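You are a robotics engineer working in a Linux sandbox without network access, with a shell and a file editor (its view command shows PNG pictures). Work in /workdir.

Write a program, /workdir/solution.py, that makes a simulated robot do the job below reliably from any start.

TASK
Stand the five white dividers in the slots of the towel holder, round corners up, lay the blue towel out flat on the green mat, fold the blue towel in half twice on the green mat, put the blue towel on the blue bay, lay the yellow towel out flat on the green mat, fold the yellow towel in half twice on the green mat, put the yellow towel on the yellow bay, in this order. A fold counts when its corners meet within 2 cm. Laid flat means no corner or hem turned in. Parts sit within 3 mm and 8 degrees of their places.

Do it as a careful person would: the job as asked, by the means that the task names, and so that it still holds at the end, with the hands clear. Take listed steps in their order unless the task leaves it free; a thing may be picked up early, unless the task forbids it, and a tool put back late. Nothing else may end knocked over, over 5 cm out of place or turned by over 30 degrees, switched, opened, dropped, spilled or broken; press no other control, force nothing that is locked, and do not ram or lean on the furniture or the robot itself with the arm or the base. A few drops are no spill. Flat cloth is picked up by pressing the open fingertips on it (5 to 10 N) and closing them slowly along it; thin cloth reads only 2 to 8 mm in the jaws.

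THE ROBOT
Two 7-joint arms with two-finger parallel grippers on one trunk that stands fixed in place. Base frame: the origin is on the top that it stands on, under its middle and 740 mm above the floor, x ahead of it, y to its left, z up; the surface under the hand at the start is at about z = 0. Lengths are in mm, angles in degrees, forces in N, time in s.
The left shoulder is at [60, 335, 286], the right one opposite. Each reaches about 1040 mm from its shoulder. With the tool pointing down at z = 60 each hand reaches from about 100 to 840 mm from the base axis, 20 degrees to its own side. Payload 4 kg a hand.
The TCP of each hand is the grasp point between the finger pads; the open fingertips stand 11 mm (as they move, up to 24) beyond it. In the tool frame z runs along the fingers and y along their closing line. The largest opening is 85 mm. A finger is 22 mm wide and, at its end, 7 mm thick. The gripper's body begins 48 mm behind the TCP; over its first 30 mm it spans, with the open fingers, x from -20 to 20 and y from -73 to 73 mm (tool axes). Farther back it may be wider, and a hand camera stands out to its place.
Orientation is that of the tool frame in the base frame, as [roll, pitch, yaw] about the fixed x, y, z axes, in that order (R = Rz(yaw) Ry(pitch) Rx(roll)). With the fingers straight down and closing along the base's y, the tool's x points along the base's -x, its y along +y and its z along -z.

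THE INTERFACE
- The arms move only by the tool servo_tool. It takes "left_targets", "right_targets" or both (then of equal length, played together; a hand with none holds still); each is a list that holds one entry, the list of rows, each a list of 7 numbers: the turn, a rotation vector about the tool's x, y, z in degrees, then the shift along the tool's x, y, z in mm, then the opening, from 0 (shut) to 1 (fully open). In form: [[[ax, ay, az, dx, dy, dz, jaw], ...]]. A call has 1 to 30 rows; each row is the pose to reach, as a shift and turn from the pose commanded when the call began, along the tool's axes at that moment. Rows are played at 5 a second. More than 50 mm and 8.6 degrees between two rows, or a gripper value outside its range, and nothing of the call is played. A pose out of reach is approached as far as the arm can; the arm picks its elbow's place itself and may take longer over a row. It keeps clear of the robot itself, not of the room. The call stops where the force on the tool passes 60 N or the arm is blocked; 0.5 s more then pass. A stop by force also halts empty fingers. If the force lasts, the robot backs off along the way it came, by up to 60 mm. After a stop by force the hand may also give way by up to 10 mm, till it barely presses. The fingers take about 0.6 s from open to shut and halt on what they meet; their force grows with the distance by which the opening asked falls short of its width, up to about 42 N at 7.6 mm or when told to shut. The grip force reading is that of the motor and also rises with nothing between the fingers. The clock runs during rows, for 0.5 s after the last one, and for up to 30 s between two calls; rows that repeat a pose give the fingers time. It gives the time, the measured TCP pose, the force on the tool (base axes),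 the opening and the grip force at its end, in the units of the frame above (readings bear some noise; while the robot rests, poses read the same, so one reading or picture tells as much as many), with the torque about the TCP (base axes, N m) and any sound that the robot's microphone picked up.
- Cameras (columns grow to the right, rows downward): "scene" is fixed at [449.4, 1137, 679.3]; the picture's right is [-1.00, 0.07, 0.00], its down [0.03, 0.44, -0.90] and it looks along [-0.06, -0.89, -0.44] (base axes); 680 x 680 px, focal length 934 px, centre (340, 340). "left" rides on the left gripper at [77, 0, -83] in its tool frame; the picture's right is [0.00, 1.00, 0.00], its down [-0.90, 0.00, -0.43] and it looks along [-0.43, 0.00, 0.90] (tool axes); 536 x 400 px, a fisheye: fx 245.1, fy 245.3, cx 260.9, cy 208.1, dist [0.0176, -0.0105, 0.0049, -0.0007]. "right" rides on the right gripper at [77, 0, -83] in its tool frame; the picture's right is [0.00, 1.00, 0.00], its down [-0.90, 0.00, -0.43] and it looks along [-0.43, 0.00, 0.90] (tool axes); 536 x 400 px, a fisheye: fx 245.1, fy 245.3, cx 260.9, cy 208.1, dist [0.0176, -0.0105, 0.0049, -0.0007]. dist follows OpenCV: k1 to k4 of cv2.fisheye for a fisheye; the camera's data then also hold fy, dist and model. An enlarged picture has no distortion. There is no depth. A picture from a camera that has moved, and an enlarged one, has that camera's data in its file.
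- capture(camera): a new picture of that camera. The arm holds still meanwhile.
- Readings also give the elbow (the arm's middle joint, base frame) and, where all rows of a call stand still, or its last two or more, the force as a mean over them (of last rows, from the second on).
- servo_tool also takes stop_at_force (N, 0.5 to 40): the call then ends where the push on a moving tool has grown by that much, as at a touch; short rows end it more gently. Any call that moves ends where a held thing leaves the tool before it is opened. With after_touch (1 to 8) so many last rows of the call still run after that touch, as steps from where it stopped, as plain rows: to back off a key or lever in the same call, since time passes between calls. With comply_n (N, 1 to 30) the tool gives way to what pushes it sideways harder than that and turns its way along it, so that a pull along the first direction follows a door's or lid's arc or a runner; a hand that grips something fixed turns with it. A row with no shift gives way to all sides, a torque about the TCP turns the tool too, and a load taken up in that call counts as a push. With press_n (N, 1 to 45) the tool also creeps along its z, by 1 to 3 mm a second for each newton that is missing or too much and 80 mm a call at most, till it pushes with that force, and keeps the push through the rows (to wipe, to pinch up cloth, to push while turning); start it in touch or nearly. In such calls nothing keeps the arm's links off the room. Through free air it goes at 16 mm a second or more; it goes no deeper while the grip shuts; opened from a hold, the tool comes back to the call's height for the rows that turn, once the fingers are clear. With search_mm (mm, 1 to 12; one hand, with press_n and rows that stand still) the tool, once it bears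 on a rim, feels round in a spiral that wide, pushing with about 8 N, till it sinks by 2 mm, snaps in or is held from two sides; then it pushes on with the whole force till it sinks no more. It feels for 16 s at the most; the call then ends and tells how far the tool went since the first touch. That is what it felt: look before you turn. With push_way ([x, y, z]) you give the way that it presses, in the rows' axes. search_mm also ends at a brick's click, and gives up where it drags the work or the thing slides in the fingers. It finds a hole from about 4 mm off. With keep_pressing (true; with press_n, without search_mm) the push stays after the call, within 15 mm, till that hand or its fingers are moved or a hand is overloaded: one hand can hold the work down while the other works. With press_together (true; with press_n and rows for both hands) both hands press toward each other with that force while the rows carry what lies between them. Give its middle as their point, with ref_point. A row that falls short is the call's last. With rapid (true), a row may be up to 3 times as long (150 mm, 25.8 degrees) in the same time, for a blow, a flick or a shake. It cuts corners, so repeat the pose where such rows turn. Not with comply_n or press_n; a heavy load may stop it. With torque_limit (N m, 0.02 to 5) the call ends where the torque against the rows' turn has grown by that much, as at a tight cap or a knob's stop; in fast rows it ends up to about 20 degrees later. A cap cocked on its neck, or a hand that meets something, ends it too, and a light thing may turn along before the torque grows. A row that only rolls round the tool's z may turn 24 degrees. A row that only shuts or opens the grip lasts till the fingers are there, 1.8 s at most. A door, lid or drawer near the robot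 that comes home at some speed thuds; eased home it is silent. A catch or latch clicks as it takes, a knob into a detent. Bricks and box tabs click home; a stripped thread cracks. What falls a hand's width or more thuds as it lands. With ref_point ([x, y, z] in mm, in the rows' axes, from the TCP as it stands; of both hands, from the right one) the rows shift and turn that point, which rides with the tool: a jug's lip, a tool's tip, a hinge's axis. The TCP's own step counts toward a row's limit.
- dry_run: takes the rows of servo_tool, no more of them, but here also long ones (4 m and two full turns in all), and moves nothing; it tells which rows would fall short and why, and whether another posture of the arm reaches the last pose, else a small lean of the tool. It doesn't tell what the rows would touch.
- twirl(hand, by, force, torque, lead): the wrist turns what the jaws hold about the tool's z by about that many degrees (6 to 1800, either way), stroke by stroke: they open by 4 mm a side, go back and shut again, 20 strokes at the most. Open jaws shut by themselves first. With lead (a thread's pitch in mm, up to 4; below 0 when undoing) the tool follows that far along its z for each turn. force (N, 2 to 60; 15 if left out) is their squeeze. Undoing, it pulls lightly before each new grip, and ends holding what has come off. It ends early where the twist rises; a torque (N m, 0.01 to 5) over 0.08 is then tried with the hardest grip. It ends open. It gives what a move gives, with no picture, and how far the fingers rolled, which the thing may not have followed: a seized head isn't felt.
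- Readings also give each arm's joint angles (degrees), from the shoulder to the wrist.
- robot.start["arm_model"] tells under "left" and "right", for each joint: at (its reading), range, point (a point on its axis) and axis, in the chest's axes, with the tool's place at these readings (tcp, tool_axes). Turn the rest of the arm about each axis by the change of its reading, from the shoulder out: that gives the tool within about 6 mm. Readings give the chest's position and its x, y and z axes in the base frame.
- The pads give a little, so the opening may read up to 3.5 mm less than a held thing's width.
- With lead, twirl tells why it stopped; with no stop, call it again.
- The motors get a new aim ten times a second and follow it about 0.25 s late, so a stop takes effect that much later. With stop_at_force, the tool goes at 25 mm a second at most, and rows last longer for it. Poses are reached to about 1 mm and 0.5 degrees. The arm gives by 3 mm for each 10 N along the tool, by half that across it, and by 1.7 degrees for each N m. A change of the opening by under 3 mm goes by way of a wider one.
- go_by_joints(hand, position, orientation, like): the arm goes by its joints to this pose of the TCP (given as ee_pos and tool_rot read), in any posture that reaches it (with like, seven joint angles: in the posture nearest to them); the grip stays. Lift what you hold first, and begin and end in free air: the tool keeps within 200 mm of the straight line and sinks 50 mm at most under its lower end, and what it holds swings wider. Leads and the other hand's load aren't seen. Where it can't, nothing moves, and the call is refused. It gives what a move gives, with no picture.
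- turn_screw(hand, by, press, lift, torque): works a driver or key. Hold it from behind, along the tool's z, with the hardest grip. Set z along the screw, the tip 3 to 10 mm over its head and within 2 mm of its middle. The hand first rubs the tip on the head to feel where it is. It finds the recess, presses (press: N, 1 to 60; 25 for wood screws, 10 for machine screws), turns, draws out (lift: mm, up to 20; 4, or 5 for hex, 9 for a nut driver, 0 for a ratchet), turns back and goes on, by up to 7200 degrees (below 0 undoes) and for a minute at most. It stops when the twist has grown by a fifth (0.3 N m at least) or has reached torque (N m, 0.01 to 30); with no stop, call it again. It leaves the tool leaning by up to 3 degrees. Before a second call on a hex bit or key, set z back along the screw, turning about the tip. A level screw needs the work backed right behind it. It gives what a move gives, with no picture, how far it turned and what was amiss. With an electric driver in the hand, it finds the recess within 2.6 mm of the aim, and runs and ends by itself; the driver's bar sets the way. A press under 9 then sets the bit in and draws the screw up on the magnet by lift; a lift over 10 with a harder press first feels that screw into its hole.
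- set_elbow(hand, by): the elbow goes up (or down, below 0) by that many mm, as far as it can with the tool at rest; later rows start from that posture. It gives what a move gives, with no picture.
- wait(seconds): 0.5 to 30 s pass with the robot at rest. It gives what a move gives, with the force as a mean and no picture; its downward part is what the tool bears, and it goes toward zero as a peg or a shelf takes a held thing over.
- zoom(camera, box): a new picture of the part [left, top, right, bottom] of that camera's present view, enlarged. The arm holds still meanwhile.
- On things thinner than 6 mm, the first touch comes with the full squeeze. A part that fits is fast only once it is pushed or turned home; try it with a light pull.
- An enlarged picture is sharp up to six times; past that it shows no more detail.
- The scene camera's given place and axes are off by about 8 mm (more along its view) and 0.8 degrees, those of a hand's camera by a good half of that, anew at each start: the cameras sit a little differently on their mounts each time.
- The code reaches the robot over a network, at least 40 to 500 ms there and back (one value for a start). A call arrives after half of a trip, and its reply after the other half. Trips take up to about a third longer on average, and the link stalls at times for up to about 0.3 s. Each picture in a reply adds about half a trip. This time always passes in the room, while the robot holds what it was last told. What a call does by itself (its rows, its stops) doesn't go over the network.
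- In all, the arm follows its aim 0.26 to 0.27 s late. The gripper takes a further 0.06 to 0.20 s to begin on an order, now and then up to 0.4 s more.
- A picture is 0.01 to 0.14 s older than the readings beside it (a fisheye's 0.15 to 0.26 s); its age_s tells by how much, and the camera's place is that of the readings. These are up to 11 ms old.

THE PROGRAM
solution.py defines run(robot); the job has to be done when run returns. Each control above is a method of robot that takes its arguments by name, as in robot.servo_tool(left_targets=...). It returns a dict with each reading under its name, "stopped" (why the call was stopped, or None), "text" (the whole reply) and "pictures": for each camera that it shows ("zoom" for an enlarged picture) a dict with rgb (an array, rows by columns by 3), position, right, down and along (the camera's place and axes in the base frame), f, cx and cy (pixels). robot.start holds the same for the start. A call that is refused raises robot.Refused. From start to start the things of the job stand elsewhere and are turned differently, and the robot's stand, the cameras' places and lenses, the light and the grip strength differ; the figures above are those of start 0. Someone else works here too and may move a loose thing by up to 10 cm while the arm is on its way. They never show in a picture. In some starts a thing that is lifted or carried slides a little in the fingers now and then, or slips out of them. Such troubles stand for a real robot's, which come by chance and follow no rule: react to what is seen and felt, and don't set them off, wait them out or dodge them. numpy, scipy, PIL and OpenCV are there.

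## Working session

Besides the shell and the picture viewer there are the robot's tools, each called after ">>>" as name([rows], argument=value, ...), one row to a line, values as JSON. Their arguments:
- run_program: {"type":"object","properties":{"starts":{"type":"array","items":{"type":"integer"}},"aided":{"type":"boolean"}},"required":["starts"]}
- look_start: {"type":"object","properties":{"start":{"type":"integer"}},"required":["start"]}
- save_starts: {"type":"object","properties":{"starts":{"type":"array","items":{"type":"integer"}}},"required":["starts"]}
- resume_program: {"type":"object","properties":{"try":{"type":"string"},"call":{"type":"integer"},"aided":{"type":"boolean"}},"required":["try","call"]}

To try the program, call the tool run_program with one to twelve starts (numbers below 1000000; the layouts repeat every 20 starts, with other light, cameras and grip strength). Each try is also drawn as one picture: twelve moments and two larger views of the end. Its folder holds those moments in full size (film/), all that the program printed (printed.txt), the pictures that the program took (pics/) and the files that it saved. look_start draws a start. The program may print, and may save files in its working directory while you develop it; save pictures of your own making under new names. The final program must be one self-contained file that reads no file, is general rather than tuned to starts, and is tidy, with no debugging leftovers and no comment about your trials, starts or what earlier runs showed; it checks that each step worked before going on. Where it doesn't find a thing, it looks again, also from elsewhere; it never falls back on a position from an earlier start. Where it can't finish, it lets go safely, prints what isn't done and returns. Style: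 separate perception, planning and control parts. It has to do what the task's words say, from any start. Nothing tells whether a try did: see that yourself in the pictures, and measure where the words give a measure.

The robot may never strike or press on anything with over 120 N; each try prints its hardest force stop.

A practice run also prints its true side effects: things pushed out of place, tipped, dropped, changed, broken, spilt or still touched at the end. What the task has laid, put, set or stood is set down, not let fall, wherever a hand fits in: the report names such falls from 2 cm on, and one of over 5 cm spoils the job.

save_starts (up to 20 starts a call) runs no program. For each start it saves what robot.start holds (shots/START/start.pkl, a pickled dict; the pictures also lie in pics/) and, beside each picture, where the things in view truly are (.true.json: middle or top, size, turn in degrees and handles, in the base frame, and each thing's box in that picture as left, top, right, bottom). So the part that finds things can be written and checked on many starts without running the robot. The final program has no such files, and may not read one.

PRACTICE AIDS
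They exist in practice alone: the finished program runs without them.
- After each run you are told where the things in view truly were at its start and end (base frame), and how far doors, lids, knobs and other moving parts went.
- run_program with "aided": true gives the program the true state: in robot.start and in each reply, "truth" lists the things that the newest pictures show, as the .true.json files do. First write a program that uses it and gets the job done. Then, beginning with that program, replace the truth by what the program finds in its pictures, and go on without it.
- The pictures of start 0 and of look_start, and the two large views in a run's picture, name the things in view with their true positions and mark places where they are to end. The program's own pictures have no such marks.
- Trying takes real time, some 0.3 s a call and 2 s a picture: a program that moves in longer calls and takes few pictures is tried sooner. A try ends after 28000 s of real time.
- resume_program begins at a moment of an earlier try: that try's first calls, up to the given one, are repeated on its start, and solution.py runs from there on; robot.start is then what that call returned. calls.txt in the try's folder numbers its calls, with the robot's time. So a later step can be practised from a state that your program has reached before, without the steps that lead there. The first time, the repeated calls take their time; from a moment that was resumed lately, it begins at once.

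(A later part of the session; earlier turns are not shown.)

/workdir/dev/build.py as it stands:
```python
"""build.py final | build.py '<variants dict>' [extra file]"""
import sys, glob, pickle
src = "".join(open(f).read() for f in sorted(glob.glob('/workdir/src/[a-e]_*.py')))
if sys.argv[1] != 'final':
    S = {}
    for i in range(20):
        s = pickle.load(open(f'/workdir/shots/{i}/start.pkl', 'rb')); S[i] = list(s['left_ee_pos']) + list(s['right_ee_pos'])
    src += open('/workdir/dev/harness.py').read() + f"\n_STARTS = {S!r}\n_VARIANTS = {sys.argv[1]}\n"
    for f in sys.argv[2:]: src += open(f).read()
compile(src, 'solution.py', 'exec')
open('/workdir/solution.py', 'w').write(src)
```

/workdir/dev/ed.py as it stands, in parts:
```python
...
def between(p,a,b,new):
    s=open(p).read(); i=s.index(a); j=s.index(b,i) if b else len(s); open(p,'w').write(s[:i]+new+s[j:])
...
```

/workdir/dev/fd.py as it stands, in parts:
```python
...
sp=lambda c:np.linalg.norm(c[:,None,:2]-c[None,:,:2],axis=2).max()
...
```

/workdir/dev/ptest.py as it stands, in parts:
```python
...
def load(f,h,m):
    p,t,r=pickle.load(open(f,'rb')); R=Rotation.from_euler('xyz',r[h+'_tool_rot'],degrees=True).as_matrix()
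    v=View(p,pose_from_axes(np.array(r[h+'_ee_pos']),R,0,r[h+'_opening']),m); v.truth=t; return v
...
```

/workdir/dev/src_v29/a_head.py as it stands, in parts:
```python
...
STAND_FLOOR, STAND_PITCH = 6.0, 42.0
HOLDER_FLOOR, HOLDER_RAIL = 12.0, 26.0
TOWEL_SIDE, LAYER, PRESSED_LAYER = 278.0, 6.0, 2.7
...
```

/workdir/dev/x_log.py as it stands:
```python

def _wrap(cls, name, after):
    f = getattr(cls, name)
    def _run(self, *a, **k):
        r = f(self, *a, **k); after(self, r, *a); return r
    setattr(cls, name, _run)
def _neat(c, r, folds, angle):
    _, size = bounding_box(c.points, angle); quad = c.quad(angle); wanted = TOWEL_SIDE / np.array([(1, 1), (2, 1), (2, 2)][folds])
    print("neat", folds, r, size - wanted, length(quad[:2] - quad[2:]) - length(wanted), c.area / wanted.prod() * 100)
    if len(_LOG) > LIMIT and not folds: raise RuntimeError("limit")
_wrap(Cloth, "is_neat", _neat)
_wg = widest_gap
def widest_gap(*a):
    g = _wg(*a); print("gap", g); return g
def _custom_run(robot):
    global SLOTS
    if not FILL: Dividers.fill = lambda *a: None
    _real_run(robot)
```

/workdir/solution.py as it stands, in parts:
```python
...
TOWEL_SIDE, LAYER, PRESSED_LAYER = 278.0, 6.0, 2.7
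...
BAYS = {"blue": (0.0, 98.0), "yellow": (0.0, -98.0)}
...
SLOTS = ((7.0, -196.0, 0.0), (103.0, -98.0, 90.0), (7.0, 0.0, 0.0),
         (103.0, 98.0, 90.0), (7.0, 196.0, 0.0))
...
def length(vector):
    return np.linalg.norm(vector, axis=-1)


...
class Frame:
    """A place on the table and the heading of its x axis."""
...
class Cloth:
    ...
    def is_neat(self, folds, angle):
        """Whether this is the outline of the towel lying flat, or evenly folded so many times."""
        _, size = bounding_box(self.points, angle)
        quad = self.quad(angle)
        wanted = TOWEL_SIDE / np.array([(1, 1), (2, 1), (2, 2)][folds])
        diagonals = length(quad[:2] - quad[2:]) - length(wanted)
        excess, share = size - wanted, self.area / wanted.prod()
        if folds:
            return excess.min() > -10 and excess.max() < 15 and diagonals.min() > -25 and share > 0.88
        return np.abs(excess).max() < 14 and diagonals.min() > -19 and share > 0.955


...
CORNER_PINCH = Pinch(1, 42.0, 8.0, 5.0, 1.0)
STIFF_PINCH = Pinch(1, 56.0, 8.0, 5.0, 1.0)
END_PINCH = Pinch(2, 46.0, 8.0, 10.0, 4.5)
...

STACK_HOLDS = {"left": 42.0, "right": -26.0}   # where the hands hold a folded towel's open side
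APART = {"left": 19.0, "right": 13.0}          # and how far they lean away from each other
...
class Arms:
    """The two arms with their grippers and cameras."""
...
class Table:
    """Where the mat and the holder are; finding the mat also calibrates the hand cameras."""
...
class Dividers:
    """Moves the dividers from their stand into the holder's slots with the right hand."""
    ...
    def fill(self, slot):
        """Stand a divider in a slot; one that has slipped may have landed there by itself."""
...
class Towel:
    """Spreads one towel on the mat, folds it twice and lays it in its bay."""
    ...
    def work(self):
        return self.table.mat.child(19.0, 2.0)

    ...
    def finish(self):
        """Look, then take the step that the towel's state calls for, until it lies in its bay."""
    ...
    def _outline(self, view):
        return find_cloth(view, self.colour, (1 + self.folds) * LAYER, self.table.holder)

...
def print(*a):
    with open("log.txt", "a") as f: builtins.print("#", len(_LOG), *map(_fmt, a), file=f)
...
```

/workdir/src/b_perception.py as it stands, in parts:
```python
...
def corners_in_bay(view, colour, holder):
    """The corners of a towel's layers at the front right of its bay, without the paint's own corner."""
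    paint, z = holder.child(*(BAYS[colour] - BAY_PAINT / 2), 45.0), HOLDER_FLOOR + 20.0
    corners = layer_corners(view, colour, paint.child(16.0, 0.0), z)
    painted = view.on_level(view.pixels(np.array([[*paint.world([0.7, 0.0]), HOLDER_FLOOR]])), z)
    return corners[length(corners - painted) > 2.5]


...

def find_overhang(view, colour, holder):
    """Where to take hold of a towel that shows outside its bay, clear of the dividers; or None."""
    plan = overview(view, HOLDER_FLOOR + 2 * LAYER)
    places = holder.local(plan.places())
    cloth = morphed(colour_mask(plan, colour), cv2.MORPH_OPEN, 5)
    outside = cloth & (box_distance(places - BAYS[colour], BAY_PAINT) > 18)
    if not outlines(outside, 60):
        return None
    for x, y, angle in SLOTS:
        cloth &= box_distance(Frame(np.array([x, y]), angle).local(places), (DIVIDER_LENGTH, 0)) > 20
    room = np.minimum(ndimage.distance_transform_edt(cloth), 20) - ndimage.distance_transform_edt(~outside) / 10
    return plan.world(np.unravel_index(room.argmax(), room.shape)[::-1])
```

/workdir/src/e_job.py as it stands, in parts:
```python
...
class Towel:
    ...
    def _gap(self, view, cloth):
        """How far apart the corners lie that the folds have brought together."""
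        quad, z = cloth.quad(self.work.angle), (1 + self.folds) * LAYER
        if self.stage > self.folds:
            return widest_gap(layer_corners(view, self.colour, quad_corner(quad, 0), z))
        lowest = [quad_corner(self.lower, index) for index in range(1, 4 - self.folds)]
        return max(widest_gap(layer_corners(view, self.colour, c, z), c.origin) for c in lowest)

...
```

View /workdir/pics/sheet.jpg

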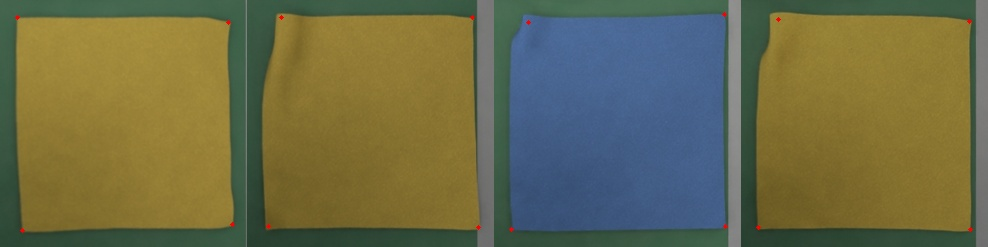

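```bash
cd /workdir && python3 - <<'E'
import sys; sys.path.insert(0,'dev'); from ed import *
sub(B,'''        return np.abs(excess).max() < 14 and diagonals.min() > -19 and share > 0.955
''','''        sides = length(quad - np.roll(quad, 1, axis=0)) - TOWEL_SIDE
        return np.abs(excess).max() < 14 and diagonals.min() > -19 and sides.min() > -15.5 and share > 0.955
''')
s=open('dev/x_log.py').read()
s=s[:s.index('def _custom_run')]+'''def _custom_run(robot):
    arms = Arms(robot); table = Table(arms); dividers = Dividers(arms, table)
    for slot in SLOTS[:FILL]: dividers.fill(slot)
    for colour in BAYS: Towel(arms, table, colour).finish(); print("DONE", colour)
    k = 0
    while len(_LOG) < LIMIT - 60:
        t = Towel(arms, table, list(BAYS)[(k + len(_LOG)) % 2]); t.carried = True; t.place = t.work.origin; t.finish(); k += 1; print("DONE", t.colour)
'''
open('dev/x_log.py','w').write(s)
import os
V={"all":{"FILL":0,"LIMIT":470}}
for i in range(12):
    V[i]={}
    if i%2: V[i]["STACK_HOLDS"]={"left":36.0,"right":-42.0}
    if i%4<2: V[i]["STIFF_PINCH"]=(1,46.0,8.0,0.0,1.0,2.7,-5.0)
    if i==3: V[i]["FILL"]=5
os.system(f'python3 dev/build.py "{V}" dev/util.py dev/x_log.py')
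E
cat > dev/chk.py <<'E'
import sys; sys.path.insert(0,'/workdir'); sys.dont_write_bytecode=True
import solution as s, ast, builtins
src=open('/workdir/solution.py').read(); t=ast.parse(src)
names={n.id for n in ast.walk(t) if isinstance(n,ast.Name) and isinstance(n.ctx,ast.Load)}
bound={n.id for n in ast.walk(t) if isinstance(n,ast.Name) and not isinstance(n.ctx,ast.Load)}|{a.arg for a in ast.walk(t) if isinstance(a,ast.arg)}|set(dir(s))|{n.name for n in ast.walk(t) if isinstance(n,(ast.FunctionDef,ast.ExceptHandler))}
attrs={n.attr for n in ast.walk(t) if isinstance(n,ast.Attribute)}
print('unbound',names-bound-set(dir(builtins)),'unused',{b for b in bound-names-attrs if b and not b.startswith('_')})
E
python3 dev/chk.py; python3 - <<'E'
import sys; sys.path.insert(0,'/workdir/dev')
from off import *
import fd
X=pickle.load(open('/workdir/dev/set.pk','rb'))
for s in X[150:174]:
    v,T=s['view'],s['T']; v.rgb=v.rgb.astype(np.float32); H=Frame(np.array([305.,-335]))
    if s['kind']=='bay': g=widest_gap(corners_in_bay(v,s['col'],Frame(s['bay']-BAYS[s['col']])))
    else:
        t=Towel(None,types.SimpleNamespace(mat=Frame(np.array([365.,60])),holder=H),s['col']); t.stage=1+(s['kind']=='quarter'); t.lower=T['flat'][[1,0,3,2],:2]; g=t._gap(v,t._outline(v))
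    print(s['kind'][0],round(g),round(fd.sp(s['c'][2*(s['kind']=='half'):])),end=' | ')
E
```

```text
unbound {'STACK_WAY', 'FILL', '_dropper', 'LIMIT'} unused {'m', 'HOLDER_RAIL', 'sys'}
q 4 6 | b 12 11 | h 17 16 | q 15 15 | b 10 13 | h 22 14 | h 3 3 | q 21 28 | b 0 25 | h 19 15 | q 17 16 | b 11 10 | h 9 9 | q 18 18 | b 17 22 | h 17 18 | q 13 17 | b 7 12 | h 2 4 | q 21 24 | b 14 25 | h 10 10 | q 15 15 | b 26 31 | 
```

```bash
cd /workdir && python3 - <<'E'
import sys; sys.path.insert(0,'dev'); from ed import *
between(B,'def widest_gap(','def find_overhang(','''def widest_gap(corners, layers=4, lowest=None):
    """The largest distance between the layers' corners; the lowest stands in for those that are covered."""
    if len(corners) == 0:
        return np.inf
    if lowest is not None and len(corners) < layers:
        corners = np.vstack([corners, lowest])
    return length(corners[:, None] - corners).max()


''')
sub(J,'self.colour, c, z), c.origin) for','self.colour, c, z), 2 * self.folds, c.origin) for')
sub(A,'HOLDER_FLOOR, HOLDER_RAIL = 12.0, 26.0','HOLDER_FLOOR = 12.0')
import os
V={"all":{"FILL":0,"LIMIT":470}}
for i in range(12):
    V[i]={}
    if i%2: V[i]["STACK_HOLDS"]={"left":36.0,"right":-42.0}
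    if i%4<2: V[i]["STIFF_PINCH"]=(1,46.0,8.0,0.0,1.0,2.7,-5.0)
    if i==3: V[i]["FILL"]=5
os.system(f'python3 dev/build.py "{V}" dev/util.py dev/x_log.py')
E
python3 dev/chk.py
```

```text
unbound {'FILL', 'STACK_WAY', 'LIMIT', '_dropper'} unused {'sys', 'm'}
```

>>> run_program(starts=[80,81,82,83,84,85,86,87,88,89,90,91], aided=true)

```text
start 80: the program ran to its end; ended at 1353 s after 486 calls; force stops 0; side effects: none; picture: runs/098_start80/film.png
truly, at the start (base frame, mm): white divider middle [599.0, -442.0, 44.0], turned 18.0 degrees; white divider middle [586.0, -402.0, 44.0], turned 18.0 degrees; white divider middle [573.0, -362.0, 44.0], turned 18.0 degrees; white divider middle [560.0, -322.0, 44.0], turned 18.0 degrees; white divider middle [547.0, -282.0, 44.0], turned 18.0 degrees; blue towel middle [281.0, 348.0, 23.0], its own corners [[221.0, 386.0, 3.0], [297.0, 330.0, 4.0], [364.0, 234.0, 12.0], [226.0, 411.0, 38.0]], 27% lying open; green mat top [365.0, 60.0, 0.0], turned -90.0 degrees; blue bay top [305.0, -237.0, 12.0], turned -90.0 degrees; yellow towel middle [481.0, 348.0, 23.0], its own corners [[421.0, 386.0, 3.0], [497.0, 330.0, 4.0], [566.0, 236.0, 12.0], [426.0, 409.0, 37.0]], 27% lying open; yellow bay top [305.0, -433.0, 12.0], turned -90.0 degrees; divider stand middle [573.0, -362.0, 9.0], turned 18.0 degrees; wooden towel holder middle [315.0, -335.0, 13.0], turned -90.0 degrees
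truly, at the end (base frame, mm): white divider middle [599.0, -442.0, 44.0], turned 18.0 degrees; white divider middle [586.0, -402.0, 44.0], turned 18.0 degrees; white divider middle [573.0, -362.0, 44.0], turned 18.0 degrees; white divider middle [560.0, -322.0, 44.0], turned 18.0 degrees; white divider middle [547.0, -282.0, 44.0], turned 18.0 degrees; blue towel middle [306.0, -233.0, 24.0], its own corners [[245.0, -289.0, 15.0], [235.0, -295.0, 20.0], [239.0, -299.0, 26.0], [246.0, -293.0, 33.0]], 26% lying open; green mat top [365.0, 60.0, 0.0], turned -90.0 degrees; blue bay top [305.0, -238.0, 12.0], turned -90.0 degrees; yellow towel middle [473.0, 57.0, 10.0], its own corners [[461.0, -73.0, 13.0], [372.0, 7.0, 3.0], [431.0, 235.0, 9.0], [365.0, 29.0, 5.0]], 46% lying open; yellow bay top [305.0, -433.0, 12.0], turned -90.0 degrees; divider stand middle [573.0, -362.0, 9.0], turned 18.0 degrees; wooden towel holder middle [315.0, -335.0, 13.0], turned -90.0 degrees

start 81: the program ran to its end; ended at 1342 s after 475 calls; force stops 0; side effects: none; picture: runs/098_start81/film.png
truly, at the start (base frame, mm): white divider middle [578.0, -422.0, 44.0], turned -9.0 degrees; white divider middle [584.0, -380.0, 44.0], turned -9.0 degrees; white divider middle [591.0, -339.0, 44.0], turned -9.0 degrees; white divider middle [598.0, -297.0, 44.0], turned -9.0 degrees; white divider middle [605.0, -256.0, 44.0], turned -9.0 degrees; blue towel middle [281.0, 348.0, 23.0], its own corners [[221.0, 386.0, 3.0], [297.0, 330.0, 4.0], [364.0, 234.0, 12.0], [226.0, 411.0, 38.0]], 27% lying open; green mat top [365.0, 60.0, 0.0], turned -90.0 degrees; blue bay top [305.0, -237.0, 12.0], turned -90.0 degrees; yellow towel middle [481.0,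 348.0, 23.0], its own corners [[421.0, 386.0, 3.0], [497.0, 330.0, 4.0], [566.0, 236.0, 12.0], [426.0, 409.0, 37.0]], 27% lying open; yellow bay top [305.0, -433.0, 12.0], turned -90.0 degrees; divider stand middle [591.0, -339.0, 9.0], turned -9.0 degrees; wooden towel holder middle [315.0, -335.0, 13.0], turned -90.0 degrees
truly, at the end (base frame, mm): white divider middle [578.0, -422.0, 44.0], turned -9.0 degrees; white divider middle [584.0, -380.0, 44.0], turned -9.0 degrees; white divider middle [591.0, -339.0, 44.0], turned -9.0 degrees; white divider middle [598.0, -297.0, 44.0], turned -9.0 degrees; white divider middle [605.0, -256.0, 44.0], turned -9.0 degrees; blue towel middle [372.0, 67.0, 3.0], its own corners [[235.0, 208.0, 5.0], [510.0, 198.0, 13.0], [508.0, -72.0, 11.0], [235.0, -70.0, 3.0]], 100% lying open; green mat top [365.0, 60.0, 0.0], turned -90.0 degrees; blue bay top [305.0, -237.0, 12.0], turned -90.0 degrees; yellow towel middle [481.0, 348.0, 23.0], its own corners [[421.0, 386.0, 3.0], [497.0, 330.0, 4.0], [566.0, 236.0, 12.0], [426.0, 409.0, 37.0]], 27% lying open; yellow bay top [305.0, -433.0, 12.0], turned -90.0 degrees; divider stand middle [591.0, -339.0, 9.0], turned -9.0 degrees; wooden towel holder middle [315.0, -335.0, 13.0], turned -90.0 degrees

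start 82: the program ran to its end; ended at 1651 s after 521 calls; force stops 0; side effects: none; picture: runs/098_start82/film.png
truly, at the start (base frame, mm): white divider middle [542.0, -426.0, 44.0], turned -4.0 degrees; white divider middle [545.0, -384.0, 44.0], turned -4.0 degrees; white divider middle [548.0, -342.0, 44.0], turned -4.0 degrees; white divider middle [551.0, -300.0, 44.0], turned -4.0 degrees; white divider middle [553.0, -258.0, 44.0], turned -4.0 degrees; blue towel middle [281.0, 348.0, 23.0], its own corners [[221.0, 386.0, 3.0], [297.0, 330.0, 4.0], [364.0, 234.0, 12.0], [226.0, 411.0, 38.0]], 27% lying open; green mat top [365.0, 60.0, 0.0], turned -90.0 degrees; blue bay top [305.0, -237.0, 12.0], turned -90.0 degrees; yellow towel middle [481.0, 348.0, 23.0], its own corners [[421.0, 386.0, 3.0], [497.0, 330.0, 4.0], [566.0, 236.0, 12.0], [426.0, 409.0, 37.0]], 27% lying open; yellow bay top [305.0, -433.0, 12.0], turned -90.0 degrees; divider stand middle [548.0, -342.0, 9.0], turned -4.0 degrees; wooden towel holder middle [315.0, -335.0, 13.0], turned -90.0 degrees
truly, at the end (base frame, mm): white divider middle [542.0, -426.0, 44.0], turned -4.0 degrees; white divider middle [545.0, -384.0, 44.0], turned -4.0 degrees; white divider middle [548.0, -342.0, 44.0], turned -4.0 degrees; white divider middle [551.0, -300.0, 44.0], turned -4.0 degrees; white divider middle [553.0, -258.0, 44.0], turned -4.0 degrees; blue towel middle [297.0, -233.0, 23.0], its own corners [[216.0, -283.0, 21.0], [230.0, -281.0, 32.0], [255.0, -288.0, 18.0], [214.0, -288.0, 15.0]], 28% lying open; green mat top [365.0, 60.0, 0.0], turned -90.0 degrees; blue bay top [305.0, -238.0, 12.0], turned -90.0 degrees; yellow towel middle [306.0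, -431.0, 24.0], its own corners [[249.0, -491.0, 15.0], [240.0, -497.0, 25.0], [237.0, -488.0, 27.0], [249.0, -495.0, 33.0]], 26% lying open; yellow bay top [305.0, -433.0, 12.0], turned -90.0 degrees; wooden towel holder middle [315.0, -335.0, 13.0], turned -90.0 degrees; divider stand middle [548.0, -342.0, 9.0], turned -4.0 degrees

start 83: the program ran to its end; ended at 1696 s after 560 calls; force stops 0; side effects: none; picture: runs/098_start83/film.png
truly, at the start (base frame, mm): white divider middle [599.0, -400.0, 44.0], turned -1.0 degrees; white divider middle [600.0, -358.0, 44.0], turned -1.0 degrees; white divider middle [600.0, -316.0, 44.0], turned -1.0 degrees; white divider middle [601.0, -274.0, 44.0], turned -1.0 degrees; white divider middle [602.0, -232.0, 44.0], turned -1.0 degrees; blue towel middle [281.0, 348.0, 23.0], its own corners [[221.0, 386.0, 3.0], [297.0, 330.0, 4.0], [364.0, 234.0, 12.0], [226.0, 411.0, 38.0]], 27% lying open; green mat top [365.0, 60.0, 0.0], turned -90.0 degrees; blue bay top [305.0, -237.0, 12.0], turned -90.0 degrees; yellow towel middle [481.0, 348.0, 23.0], its own corners [[421.0, 386.0, 3.0], [497.0, 330.0, 4.0], [566.0, 236.0, 12.0], [426.0, 409.0, 37.0]], 27% lying open; yellow bay top [305.0, -433.0, 12.0], turned -90.0 degrees; wooden towel holder middle [315.0, -335.0, 13.0], turned -90.0 degrees; divider stand middle [600.0, -316.0, 9.0], turned -1.0 degrees
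truly, at the end (base frame, mm): white divider middle [599.0, -400.0, 44.0], turned -1.0 degrees; white divider middle [600.0, -358.0, 44.0], turned -1.0 degrees; white divider middle [600.0, -316.0, 44.0], turned -1.0 degrees; white divider middle [601.0, -274.0, 44.0], turned -1.0 degrees; white divider middle [602.0, -232.0, 44.0], turned -1.0 degrees; blue towel middle [306.0, -237.0, 25.0], its own corners [[235.0, -297.0, 15.0], [242.0, -297.0, 38.0], [244.0, -297.0, 16.0], [250.0, -297.0, 22.0]], 26% lying open; green mat top [365.0, 60.0, 0.0], turned -90.0 degrees; blue bay top [305.0, -237.0, 12.0], turned -90.0 degrees; yellow towel middle [510.0, 43.0, 11.0], its own corners [[437.0, 78.0, 16.0], [371.0, 93.0, 3.0], [418.0, -21.0, 3.0], [590.0, -55.0, 11.0]], 48% lying open; yellow bay top [305.0, -432.0, 12.0], turned -90.0 degrees; wooden towel holder middle [315.0, -335.0, 13.0], turned -90.0 degrees; divider stand middle [600.0, -316.0, 9.0], turned -1.0 degrees

start 84: the program ran to its end; ended at 1313 s after 456 calls; force stops 0; side effects: none; picture: runs/098_start84/film.png
truly, at the start (base frame, mm): white divider middle [559.0, -425.0, 44.0], turned 7.0 degrees; white divider middle [554.0, -383.0, 44.0], turned 7.0 degrees; white divider middle [548.0, -342.0, 44.0], turned 7.0 degrees; white divider middle [543.0, -300.0, 44.0], turned 7.0 degrees; white divider middle [538.0, -258.0, 44.0], turned 7.0 degrees; blue towel middle [281.0, 348.0, 23.0], its own corners [[221.0, 386.0, 3.0], [297.0, 330.0, 4.0], [364.0, 234.0, 12.0], [226.0, 411.0, 38.0]], 27% lying open; green mat top [365.0, 60.0, 0.0], turned -90.0 degrees; blue bay top [305.0, -237.0, 12.0], turned -90.0 degrees; yellow towel middle [481.0, 348.0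, 23.0], its own corners [[421.0, 386.0, 3.0], [497.0, 330.0, 4.0], [566.0, 236.0, 12.0], [426.0, 409.0, 37.0]], 27% lying open; yellow bay top [305.0, -433.0, 12.0], turned -90.0 degrees; divider stand middle [548.0, -342.0, 9.0], turned 7.0 degrees; wooden towel holder middle [315.0, -335.0, 13.0], turned -90.0 degrees
truly, at the end (base frame, mm): white divider middle [559.0, -425.0, 44.0], turned 7.0 degrees; white divider middle [554.0, -383.0, 44.0], turned 7.0 degrees; white divider middle [548.0, -342.0, 44.0], turned 7.0 degrees; white divider middle [543.0, -300.0, 44.0], turned 7.0 degrees; white divider middle [538.0, -258.0, 44.0], turned 7.0 degrees; blue towel middle [303.0, -233.0, 23.0], its own corners [[243.0, -296.0, 15.0], [229.0, -297.0, 21.0], [235.0, -291.0, 29.0], [244.0, -293.0, 37.0]], 27% lying open; green mat top [365.0, 60.0, 0.0], turned -90.0 degrees; blue bay top [305.0, -237.0, 12.0], turned -90.0 degrees; yellow towel middle [294.0, -430.0, 27.0], its own corners [[231.0, -478.0, 15.0], [225.0, -479.0, 33.0], [216.0, -478.0, 22.0], [213.0, -477.0, 15.0]], 26% lying open; yellow bay top [305.0, -432.0, 12.0], turned -90.0 degrees; wooden towel holder middle [315.0, -335.0, 13.0], turned -90.0 degrees; divider stand middle [548.0, -342.0, 9.0], turned 7.0 degrees

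start 85: the program ran to its end; ended at 1668 s after 517 calls; force stops 0; side effects: none; picture: runs/098_start85/film.png
truly, at the start (base frame, mm): white divider middle [565.0, -410.0, 44.0], turned -21.0 degrees; white divider middle [580.0, -370.0, 44.0], turned -21.0 degrees; white divider middle [595.0, -331.0, 44.0], turned -21.0 degrees; white divider middle [610.0, -292.0, 44.0], turned -21.0 degrees; white divider middle [624.0, -253.0, 44.0], turned -21.0 degrees; blue towel middle [281.0, 348.0, 23.0], its own corners [[221.0, 386.0, 3.0], [297.0, 330.0, 4.0], [364.0, 234.0, 12.0], [226.0, 411.0, 38.0]], 27% lying open; green mat top [365.0, 60.0, 0.0], turned -90.0 degrees; blue bay top [305.0, -237.0, 12.0], turned -90.0 degrees; yellow towel middle [481.0, 348.0, 23.0], its own corners [[421.0, 386.0, 3.0], [497.0, 330.0, 4.0], [566.0, 236.0, 12.0], [426.0, 409.0, 37.0]], 27% lying open; yellow bay top [305.0, -433.0, 12.0], turned -90.0 degrees; wooden towel holder middle [315.0, -335.0, 13.0], turned -90.0 degrees; divider stand middle [595.0, -331.0, 9.0], turned -21.0 degrees
truly, at the end (base frame, mm): white divider middle [565.0, -410.0, 44.0], turned -21.0 degrees; white divider middle [580.0, -370.0, 44.0], turned -21.0 degrees; white divider middle [595.0, -331.0, 44.0], turned -21.0 degrees; white divider middle [610.0, -292.0, 44.0], turned -21.0 degrees; white divider middle [624.0, -253.0, 44.0], turned -21.0 degrees; blue towel middle [295.0, -235.0, 23.0], its own corners [[242.0, -282.0, 15.0], [212.0, -285.0, 16.0], [213.0, -286.0, 24.0], [226.0, -289.0, 33.0]], 27% lying open; green mat top [365.0, 60.0, 0.0], turned -90.0 degrees; blue bay top [305.0, -238.0, 12.0], turned -90.0 degrees; yellow towel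 middle [306.0, -433.0, 24.0], its own corners [[242.0, -488.0, 27.0], [247.0, -497.0, 36.0], [249.0, -500.0, 17.0], [237.0, -502.0, 26.0]], 27% lying open; yellow bay top [305.0, -433.0, 12.0], turned -90.0 degrees; wooden towel holder middle [315.0, -335.0, 13.0], turned -90.0 degrees; divider stand middle [595.0, -331.0, 9.0], turned -21.0 degrees

start 86: the program ran to its end; ended at 1771 s after 545 calls; force stops 0; side effects: none; picture: runs/098_start86/film.png
truly, at the start (base frame, mm): white divider middle [557.0, -441.0, 44.0], turned -6.0 degrees; white divider middle [561.0, -399.0, 44.0], turned -6.0 degrees; white divider middle [566.0, -358.0, 44.0], turned -6.0 degrees; white divider middle [570.0, -316.0, 44.0], turned -6.0 degrees; white divider middle [575.0, -274.0, 44.0], turned -6.0 degrees; blue towel middle [281.0, 348.0, 23.0], its own corners [[221.0, 386.0, 3.0], [297.0, 330.0, 4.0], [364.0, 234.0, 12.0], [226.0, 411.0, 38.0]], 27% lying open; green mat top [365.0, 60.0, 0.0], turned -90.0 degrees; blue bay top [305.0, -237.0, 12.0], turned -90.0 degrees; yellow towel middle [481.0, 348.0, 23.0], its own corners [[421.0, 386.0, 3.0], [497.0, 330.0, 4.0], [566.0, 236.0, 12.0], [426.0, 409.0, 37.0]], 27% lying open; yellow bay top [305.0, -433.0, 12.0], turned -90.0 degrees; divider stand middle [566.0, -358.0, 9.0], turned -6.0 degrees; wooden towel holder middle [315.0, -335.0, 13.0], turned -90.0 degrees
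truly, at the end (base frame, mm): white divider middle [557.0, -441.0, 44.0], turned -6.0 degrees; white divider middle [561.0, -399.0, 44.0], turned -6.0 degrees; white divider middle [566.0, -358.0, 44.0], turned -6.0 degrees; white divider middle [570.0, -316.0, 44.0], turned -6.0 degrees; white divider middle [575.0, -274.0, 44.0], turned -6.0 degrees; blue towel middle [302.0, -232.0, 24.0], its own corners [[235.0, -289.0, 15.0], [241.0, -287.0, 37.0], [226.0, -292.0, 25.0], [232.0, -291.0, 20.0]], 27% lying open; green mat top [365.0, 60.0, 0.0], turned -90.0 degrees; blue bay top [305.0, -238.0, 12.0], turned -90.0 degrees; yellow towel middle [516.0, 41.0, 14.0], its own corners [[429.0, -19.0, 11.0], [604.0, -53.0, 5.0], [439.0, 38.0, 35.0], [386.0, 102.0, 5.0]], 39% lying open; yellow bay top [305.0, -433.0, 12.0], turned -90.0 degrees; divider stand middle [566.0, -358.0, 9.0], turned -6.0 degrees; wooden towel holder middle [315.0, -335.0, 13.0], turned -90.0 degrees

start 87: the program ran to its end; ended at 1428 s after 477 calls; force stops 0; side effects: none; picture: runs/098_start87/film.png
truly, at the start (base frame, mm): white divider middle [558.0, -388.0, 44.0], turned -11.0 degrees; white divider middle [566.0, -346.0, 44.0], turned -11.0 degrees; white divider middle [574.0, -305.0, 44.0], turned -11.0 degrees; white divider middle [582.0, -264.0, 44.0], turned -11.0 degrees; white divider middle [590.0, -223.0, 44.0], turned -11.0 degrees; blue towel middle [281.0, 348.0, 23.0], its own corners [[221.0, 386.0, 3.0], [297.0, 330.0, 4.0], [364.0, 234.0, 12.0], [226.0, 411.0, 38.0]], 27% lying open; green mat top [365.0, 60.0, 0.0], turned -90.0 degrees; blue bay top [305.0, -237.0, 12.0], turned -90.0 degrees; yellow towel middle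 [481.0, 348.0, 23.0], its own corners [[421.0, 386.0, 3.0], [497.0, 330.0, 4.0], [566.0, 236.0, 12.0], [426.0, 409.0, 37.0]], 27% lying open; yellow bay top [305.0, -433.0, 12.0], turned -90.0 degrees; divider stand middle [574.0, -305.0, 9.0], turned -11.0 degrees; wooden towel holder middle [315.0, -335.0, 13.0], turned -90.0 degrees
truly, at the end (base frame, mm): white divider middle [558.0, -388.0, 44.0], turned -11.0 degrees; white divider middle [566.0, -346.0, 44.0], turned -11.0 degrees; white divider middle [574.0, -305.0, 44.0], turned -11.0 degrees; white divider middle [582.0, -264.0, 44.0], turned -11.0 degrees; white divider middle [590.0, -223.0, 44.0], turned -11.0 degrees; blue towel middle [305.0, -232.0, 24.0], its own corners [[243.0, -290.0, 15.0], [231.0, -292.0, 20.0], [238.0, -299.0, 26.0], [246.0, -293.0, 34.0]], 28% lying open; green mat top [365.0, 60.0, 0.0], turned -90.0 degrees; blue bay top [305.0, -237.0, 12.0], turned -90.0 degrees; yellow towel middle [540.0, 122.0, 16.0], its own corners [[501.0, 56.0, 15.0], [616.0, 108.0, 3.0], [431.0, 169.0, 3.0], [416.0, 65.0, 3.0]], 36% lying open; yellow bay top [305.0, -432.0, 12.0], turned -90.0 degrees; divider stand middle [574.0, -305.0, 9.0], turned -11.0 degrees; wooden towel holder middle [315.0, -335.0, 13.0], turned -90.0 degrees

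start 88: the program ran to its end; ended at 1432 s after 492 calls; force stops 0; side effects: none; picture: runs/098_start88/film.png
truly, at the start (base frame, mm): white divider middle [612.0, -402.0, 44.0], turned 11.0 degrees; white divider middle [604.0, -361.0, 44.0], turned 11.0 degrees; white divider middle [596.0, -320.0, 44.0], turned 11.0 degrees; white divider middle [588.0, -279.0, 44.0], turned 11.0 degrees; white divider middle [580.0, -238.0, 44.0], turned 11.0 degrees; blue towel middle [281.0, 348.0, 23.0], its own corners [[221.0, 386.0, 3.0], [297.0, 330.0, 4.0], [364.0, 234.0, 12.0], [226.0, 411.0, 38.0]], 27% lying open; green mat top [365.0, 60.0, 0.0], turned -90.0 degrees; blue bay top [305.0, -237.0, 12.0], turned -90.0 degrees; yellow towel middle [481.0, 348.0, 23.0], its own corners [[421.0, 386.0, 3.0], [497.0, 330.0, 4.0], [566.0, 236.0, 12.0], [426.0, 409.0, 37.0]], 27% lying open; yellow bay top [305.0, -433.0, 12.0], turned -90.0 degrees; divider stand middle [596.0, -320.0, 9.0], turned 11.0 degrees; wooden towel holder middle [315.0, -335.0, 13.0], turned -90.0 degrees
truly, at the end (base frame, mm): white divider middle [612.0, -402.0, 44.0], turned 11.0 degrees; white divider middle [604.0, -361.0, 44.0], turned 11.0 degrees; white divider middle [596.0, -320.0, 44.0], turned 11.0 degrees; white divider middle [588.0, -279.0, 44.0], turned 11.0 degrees; white divider middle [580.0, -238.0, 44.0], turned 11.0 degrees; blue towel middle [442.0, 81.0, 4.0], its own corners [[438.0, 272.0, 3.0], [539.0, 51.0, 3.0], [447.0, -111.0, 10.0], [256.0, 84.0, 3.0]], 92% lying open; green mat top [365.0, 60.0, 0.0], turned -90.0 degrees; blue bay top [305.0, -237.0, 12.0], turned -90.0 degrees; yellow towel middle [481.0, 348.0,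 23.0], its own corners [[421.0, 386.0, 3.0], [497.0, 330.0, 4.0], [569.0, 237.0, 10.0], [426.0, 409.0, 37.0]], 27% lying open; yellow bay top [305.0, -433.0, 12.0], turned -90.0 degrees; divider stand middle [596.0, -320.0, 9.0], turned 11.0 degrees; wooden towel holder middle [315.0, -335.0, 13.0], turned -90.0 degrees

start 89: the program ran to its end; ended at 1459 s after 475 calls; force stops 0; side effects: none; picture: runs/098_start89/film.png
truly, at the start (base frame, mm): white divider middle [580.0, -417.0, 44.0], turned 13.0 degrees; white divider middle [571.0, -376.0, 44.0], turned 13.0 degrees; white divider middle [562.0, -335.0, 44.0], turned 13.0 degrees; white divider middle [553.0, -294.0, 44.0], turned 13.0 degrees; white divider middle [544.0, -253.0, 44.0], turned 13.0 degrees; blue towel middle [281.0, 348.0, 23.0], its own corners [[221.0, 386.0, 3.0], [297.0, 330.0, 4.0], [364.0, 234.0, 12.0], [226.0, 411.0, 38.0]], 27% lying open; green mat top [365.0, 60.0, 0.0], turned -90.0 degrees; blue bay top [305.0, -237.0, 12.0], turned -90.0 degrees; yellow towel middle [481.0, 348.0, 23.0], its own corners [[421.0, 386.0, 3.0], [497.0, 330.0, 4.0], [566.0, 236.0, 12.0], [426.0, 409.0, 37.0]], 27% lying open; yellow bay top [305.0, -433.0, 12.0], turned -90.0 degrees; divider stand middle [562.0, -335.0, 9.0], turned 13.0 degrees; wooden towel holder middle [315.0, -335.0, 13.0], turned -90.0 degrees
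truly, at the end (base frame, mm): white divider middle [580.0, -417.0, 44.0], turned 13.0 degrees; white divider middle [571.0, -376.0, 44.0], turned 13.0 degrees; white divider middle [562.0, -335.0, 44.0], turned 13.0 degrees; white divider middle [553.0, -294.0, 44.0], turned 13.0 degrees; white divider middle [544.0, -253.0, 44.0], turned 13.0 degrees; blue towel middle [411.0, 79.0, 4.0], its own corners [[535.0, 229.0, 13.0], [550.0, -38.0, 13.0], [281.0, -69.0, 8.0], [275.0, 198.0, 12.0]], 97% lying open; green mat top [365.0, 60.0, 0.0], turned -90.0 degrees; blue bay top [305.0, -237.0, 12.0], turned -90.0 degrees; yellow towel middle [481.0, 348.0, 23.0], its own corners [[421.0, 386.0, 3.0], [497.0, 330.0, 4.0], [566.0, 236.0, 12.0], [426.0, 409.0, 37.0]], 27% lying open; yellow bay top [305.0, -433.0, 12.0], turned -90.0 degrees; divider stand middle [562.0, -335.0, 9.0], turned 13.0 degrees; wooden towel holder middle [315.0, -335.0, 13.0], turned -90.0 degrees

start 90: the program ran to its end; ended at 1453 s after 488 calls; force stops 0; side effects: none; picture: runs/098_start90/film.png
truly, at the start (base frame, mm): white divider middle [570.0, -441.0, 44.0], turned 3.0 degrees; white divider middle [567.0, -399.0, 44.0], turned 3.0 degrees; white divider middle [565.0, -357.0, 44.0], turned 3.0 degrees; white divider middle [562.0, -315.0, 44.0], turned 3.0 degrees; white divider middle [560.0, -273.0, 44.0], turned 3.0 degrees; blue towel middle [281.0, 348.0, 23.0], its own corners [[221.0, 386.0, 3.0], [297.0, 330.0, 4.0], [364.0, 234.0, 12.0], [226.0, 411.0, 38.0]], 27% lying open; green mat top [365.0, 60.0, 0.0], turned -90.0 degrees; blue bay top [305.0, -237.0, 12.0], turned -90.0 degrees; yellow towel middle [481.0, 348.0, 23.0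], its own corners [[421.0, 386.0, 3.0], [497.0, 330.0, 4.0], [566.0, 236.0, 12.0], [426.0, 409.0, 37.0]], 27% lying open; yellow bay top [305.0, -433.0, 12.0], turned -90.0 degrees; divider stand middle [565.0, -357.0, 9.0], turned 3.0 degrees; wooden towel holder middle [315.0, -335.0, 13.0], turned -90.0 degrees
truly, at the end (base frame, mm): white divider middle [570.0, -441.0, 44.0], turned 3.0 degrees; white divider middle [567.0, -399.0, 44.0], turned 3.0 degrees; white divider middle [565.0, -357.0, 44.0], turned 3.0 degrees; white divider middle [562.0, -315.0, 44.0], turned 3.0 degrees; white divider middle [560.0, -273.0, 44.0], turned 3.0 degrees; blue towel middle [478.0, 100.0, 8.0], its own corners [[543.0, -64.0, 3.0], [452.0, 9.0, 3.0], [411.0, 263.0, 21.0], [334.0, 117.0, 3.0]], 57% lying open; green mat top [365.0, 60.0, 0.0], turned -90.0 degrees; blue bay top [305.0, -237.0, 12.0], turned -90.0 degrees; yellow towel middle [481.0, 348.0, 23.0], its own corners [[421.0, 386.0, 3.0], [497.0, 330.0, 4.0], [566.0, 236.0, 12.0], [426.0, 409.0, 37.0]], 27% lying open; yellow bay top [305.0, -433.0, 12.0], turned -90.0 degrees; divider stand middle [565.0, -357.0, 9.0], turned 3.0 degrees; wooden towel holder middle [315.0, -335.0, 13.0], turned -90.0 degrees

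start 91: the program ran to its end; ended at 1434 s after 446 calls; force stops 0; side effects: none; picture: runs/098_start91/film.png
truly, at the start (base frame, mm): white divider middle [594.0, -413.0, 44.0], turned 6.0 degrees; white divider middle [589.0, -371.0, 44.0], turned 6.0 degrees; white divider middle [585.0, -329.0, 44.0], turned 6.0 degrees; white divider middle [580.0, -288.0, 44.0], turned 6.0 degrees; white divider middle [576.0, -246.0, 44.0], turned 6.0 degrees; blue towel middle [281.0, 348.0, 23.0], its own corners [[221.0, 386.0, 3.0], [297.0, 330.0, 4.0], [364.0, 234.0, 12.0], [226.0, 411.0, 38.0]], 27% lying open; green mat top [365.0, 60.0, 0.0], turned -90.0 degrees; blue bay top [305.0, -237.0, 12.0], turned -90.0 degrees; yellow towel middle [481.0, 348.0, 23.0], its own corners [[421.0, 386.0, 3.0], [497.0, 330.0, 4.0], [566.0, 236.0, 12.0], [426.0, 409.0, 37.0]], 27% lying open; yellow bay top [305.0, -433.0, 12.0], turned -90.0 degrees; wooden towel holder middle [315.0, -335.0, 13.0], turned -90.0 degrees; divider stand middle [585.0, -329.0, 9.0], turned 6.0 degrees
truly, at the end (base frame, mm): white divider middle [594.0, -413.0, 44.0], turned 6.0 degrees; white divider middle [589.0, -371.0, 44.0], turned 6.0 degrees; white divider middle [585.0, -329.0, 44.0], turned 6.0 degrees; white divider middle [580.0, -288.0, 44.0], turned 6.0 degrees; white divider middle [576.0, -246.0, 44.0], turned 6.0 degrees; blue towel middle [304.0, -233.0, 25.0], its own corners [[226.0, -288.0, 15.0], [236.0, -300.0, 15.0], [251.0, -295.0, 15.0], [242.0, -282.0, 37.0]], 28% lying open; green mat top [365.0, 60.0, 0.0], turned -90.0 degrees; blue bay top [305.0, -237.0, 12.0], turned -90.0 degrees; yellow towel middle [301.0, -431.0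, 24.0], its own corners [[252.0, -486.0, 19.0], [226.0, -489.0, 18.0], [226.0, -489.0, 24.0], [240.0, -491.0, 39.0]], 27% lying open; yellow bay top [305.0, -432.0, 12.0], turned -90.0 degrees; wooden towel holder middle [315.0, -335.0, 13.0], turned -90.0 degrees; divider stand middle [585.0, -329.0, 9.0], turned 6.0 degrees
```

```bash
cd /workdir; ls runs | tail -14; python3 dev/fd.py 098 q 2>&1 | tail -50
```

```text
097_start76
097_start77
098_start80
098_start81
098_start82
098_start83
098_start84
098_start85
098_start86
098_start87
098_start88
098_start89
098_start90
098_start91
== {'FILL': 0, 'LIMIT': 470, 'STACK_HOLDS': {'left': 36.0, 'right': -42.0}, 'STIFF_PINCH': (1, 46.0, 8.0, 0.0, 1.0, 2.7, -5.0)}
   0 half 31 mean -170,19 -216,-20 sd 157,40 95,45
   0 quarter 2 mean 6,-6 10,-8 4,2 sd 0,0 2,0 1,0
   0 bay 2 mean 4,-11 10,-6 4,2 sd 2,1 0,0 0,1
   1 half 1 mean 9,-3 10,-3 sd 0,0 0,0
   1 quarter 1 mean 10,-3 9,-18 2,1 sd 0,0 0,0 0,0
   spreads [12, 15]
== {'FILL': 0, 'LIMIT': 470, 'STACK_HOLDS': {'left': 36.0, 'right': -42.0}}
   0 half 7 mean 3,-4 4,-12 sd 3,3 6,2
   0 quarter 7 mean 4,-5 -4,-15 1,-1 sd 3,3 5,3 3,3
   0 bay 6 mean 2,-10 -4,-14 -1,1 sd 3,10 5,8 6,9
   spreads [15, 19, 20, 21, 26, 26]
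== {'FILL': 0, 'LIMIT': 470}
   0 half 14 mean 2,-5 5,-14 sd 4,2 7,3
   0 quarter 12 mean 3,-7 0,-10 0,1 sd 3,2 6,3 3,3
   0 bay 11 mean 1,-14 0,-11 1,-2 sd 2,6 6,6 5,6
   spreads [14, 14, 14, 15, 15, 15, 16, 16, 18, 18, 30, 41]
```

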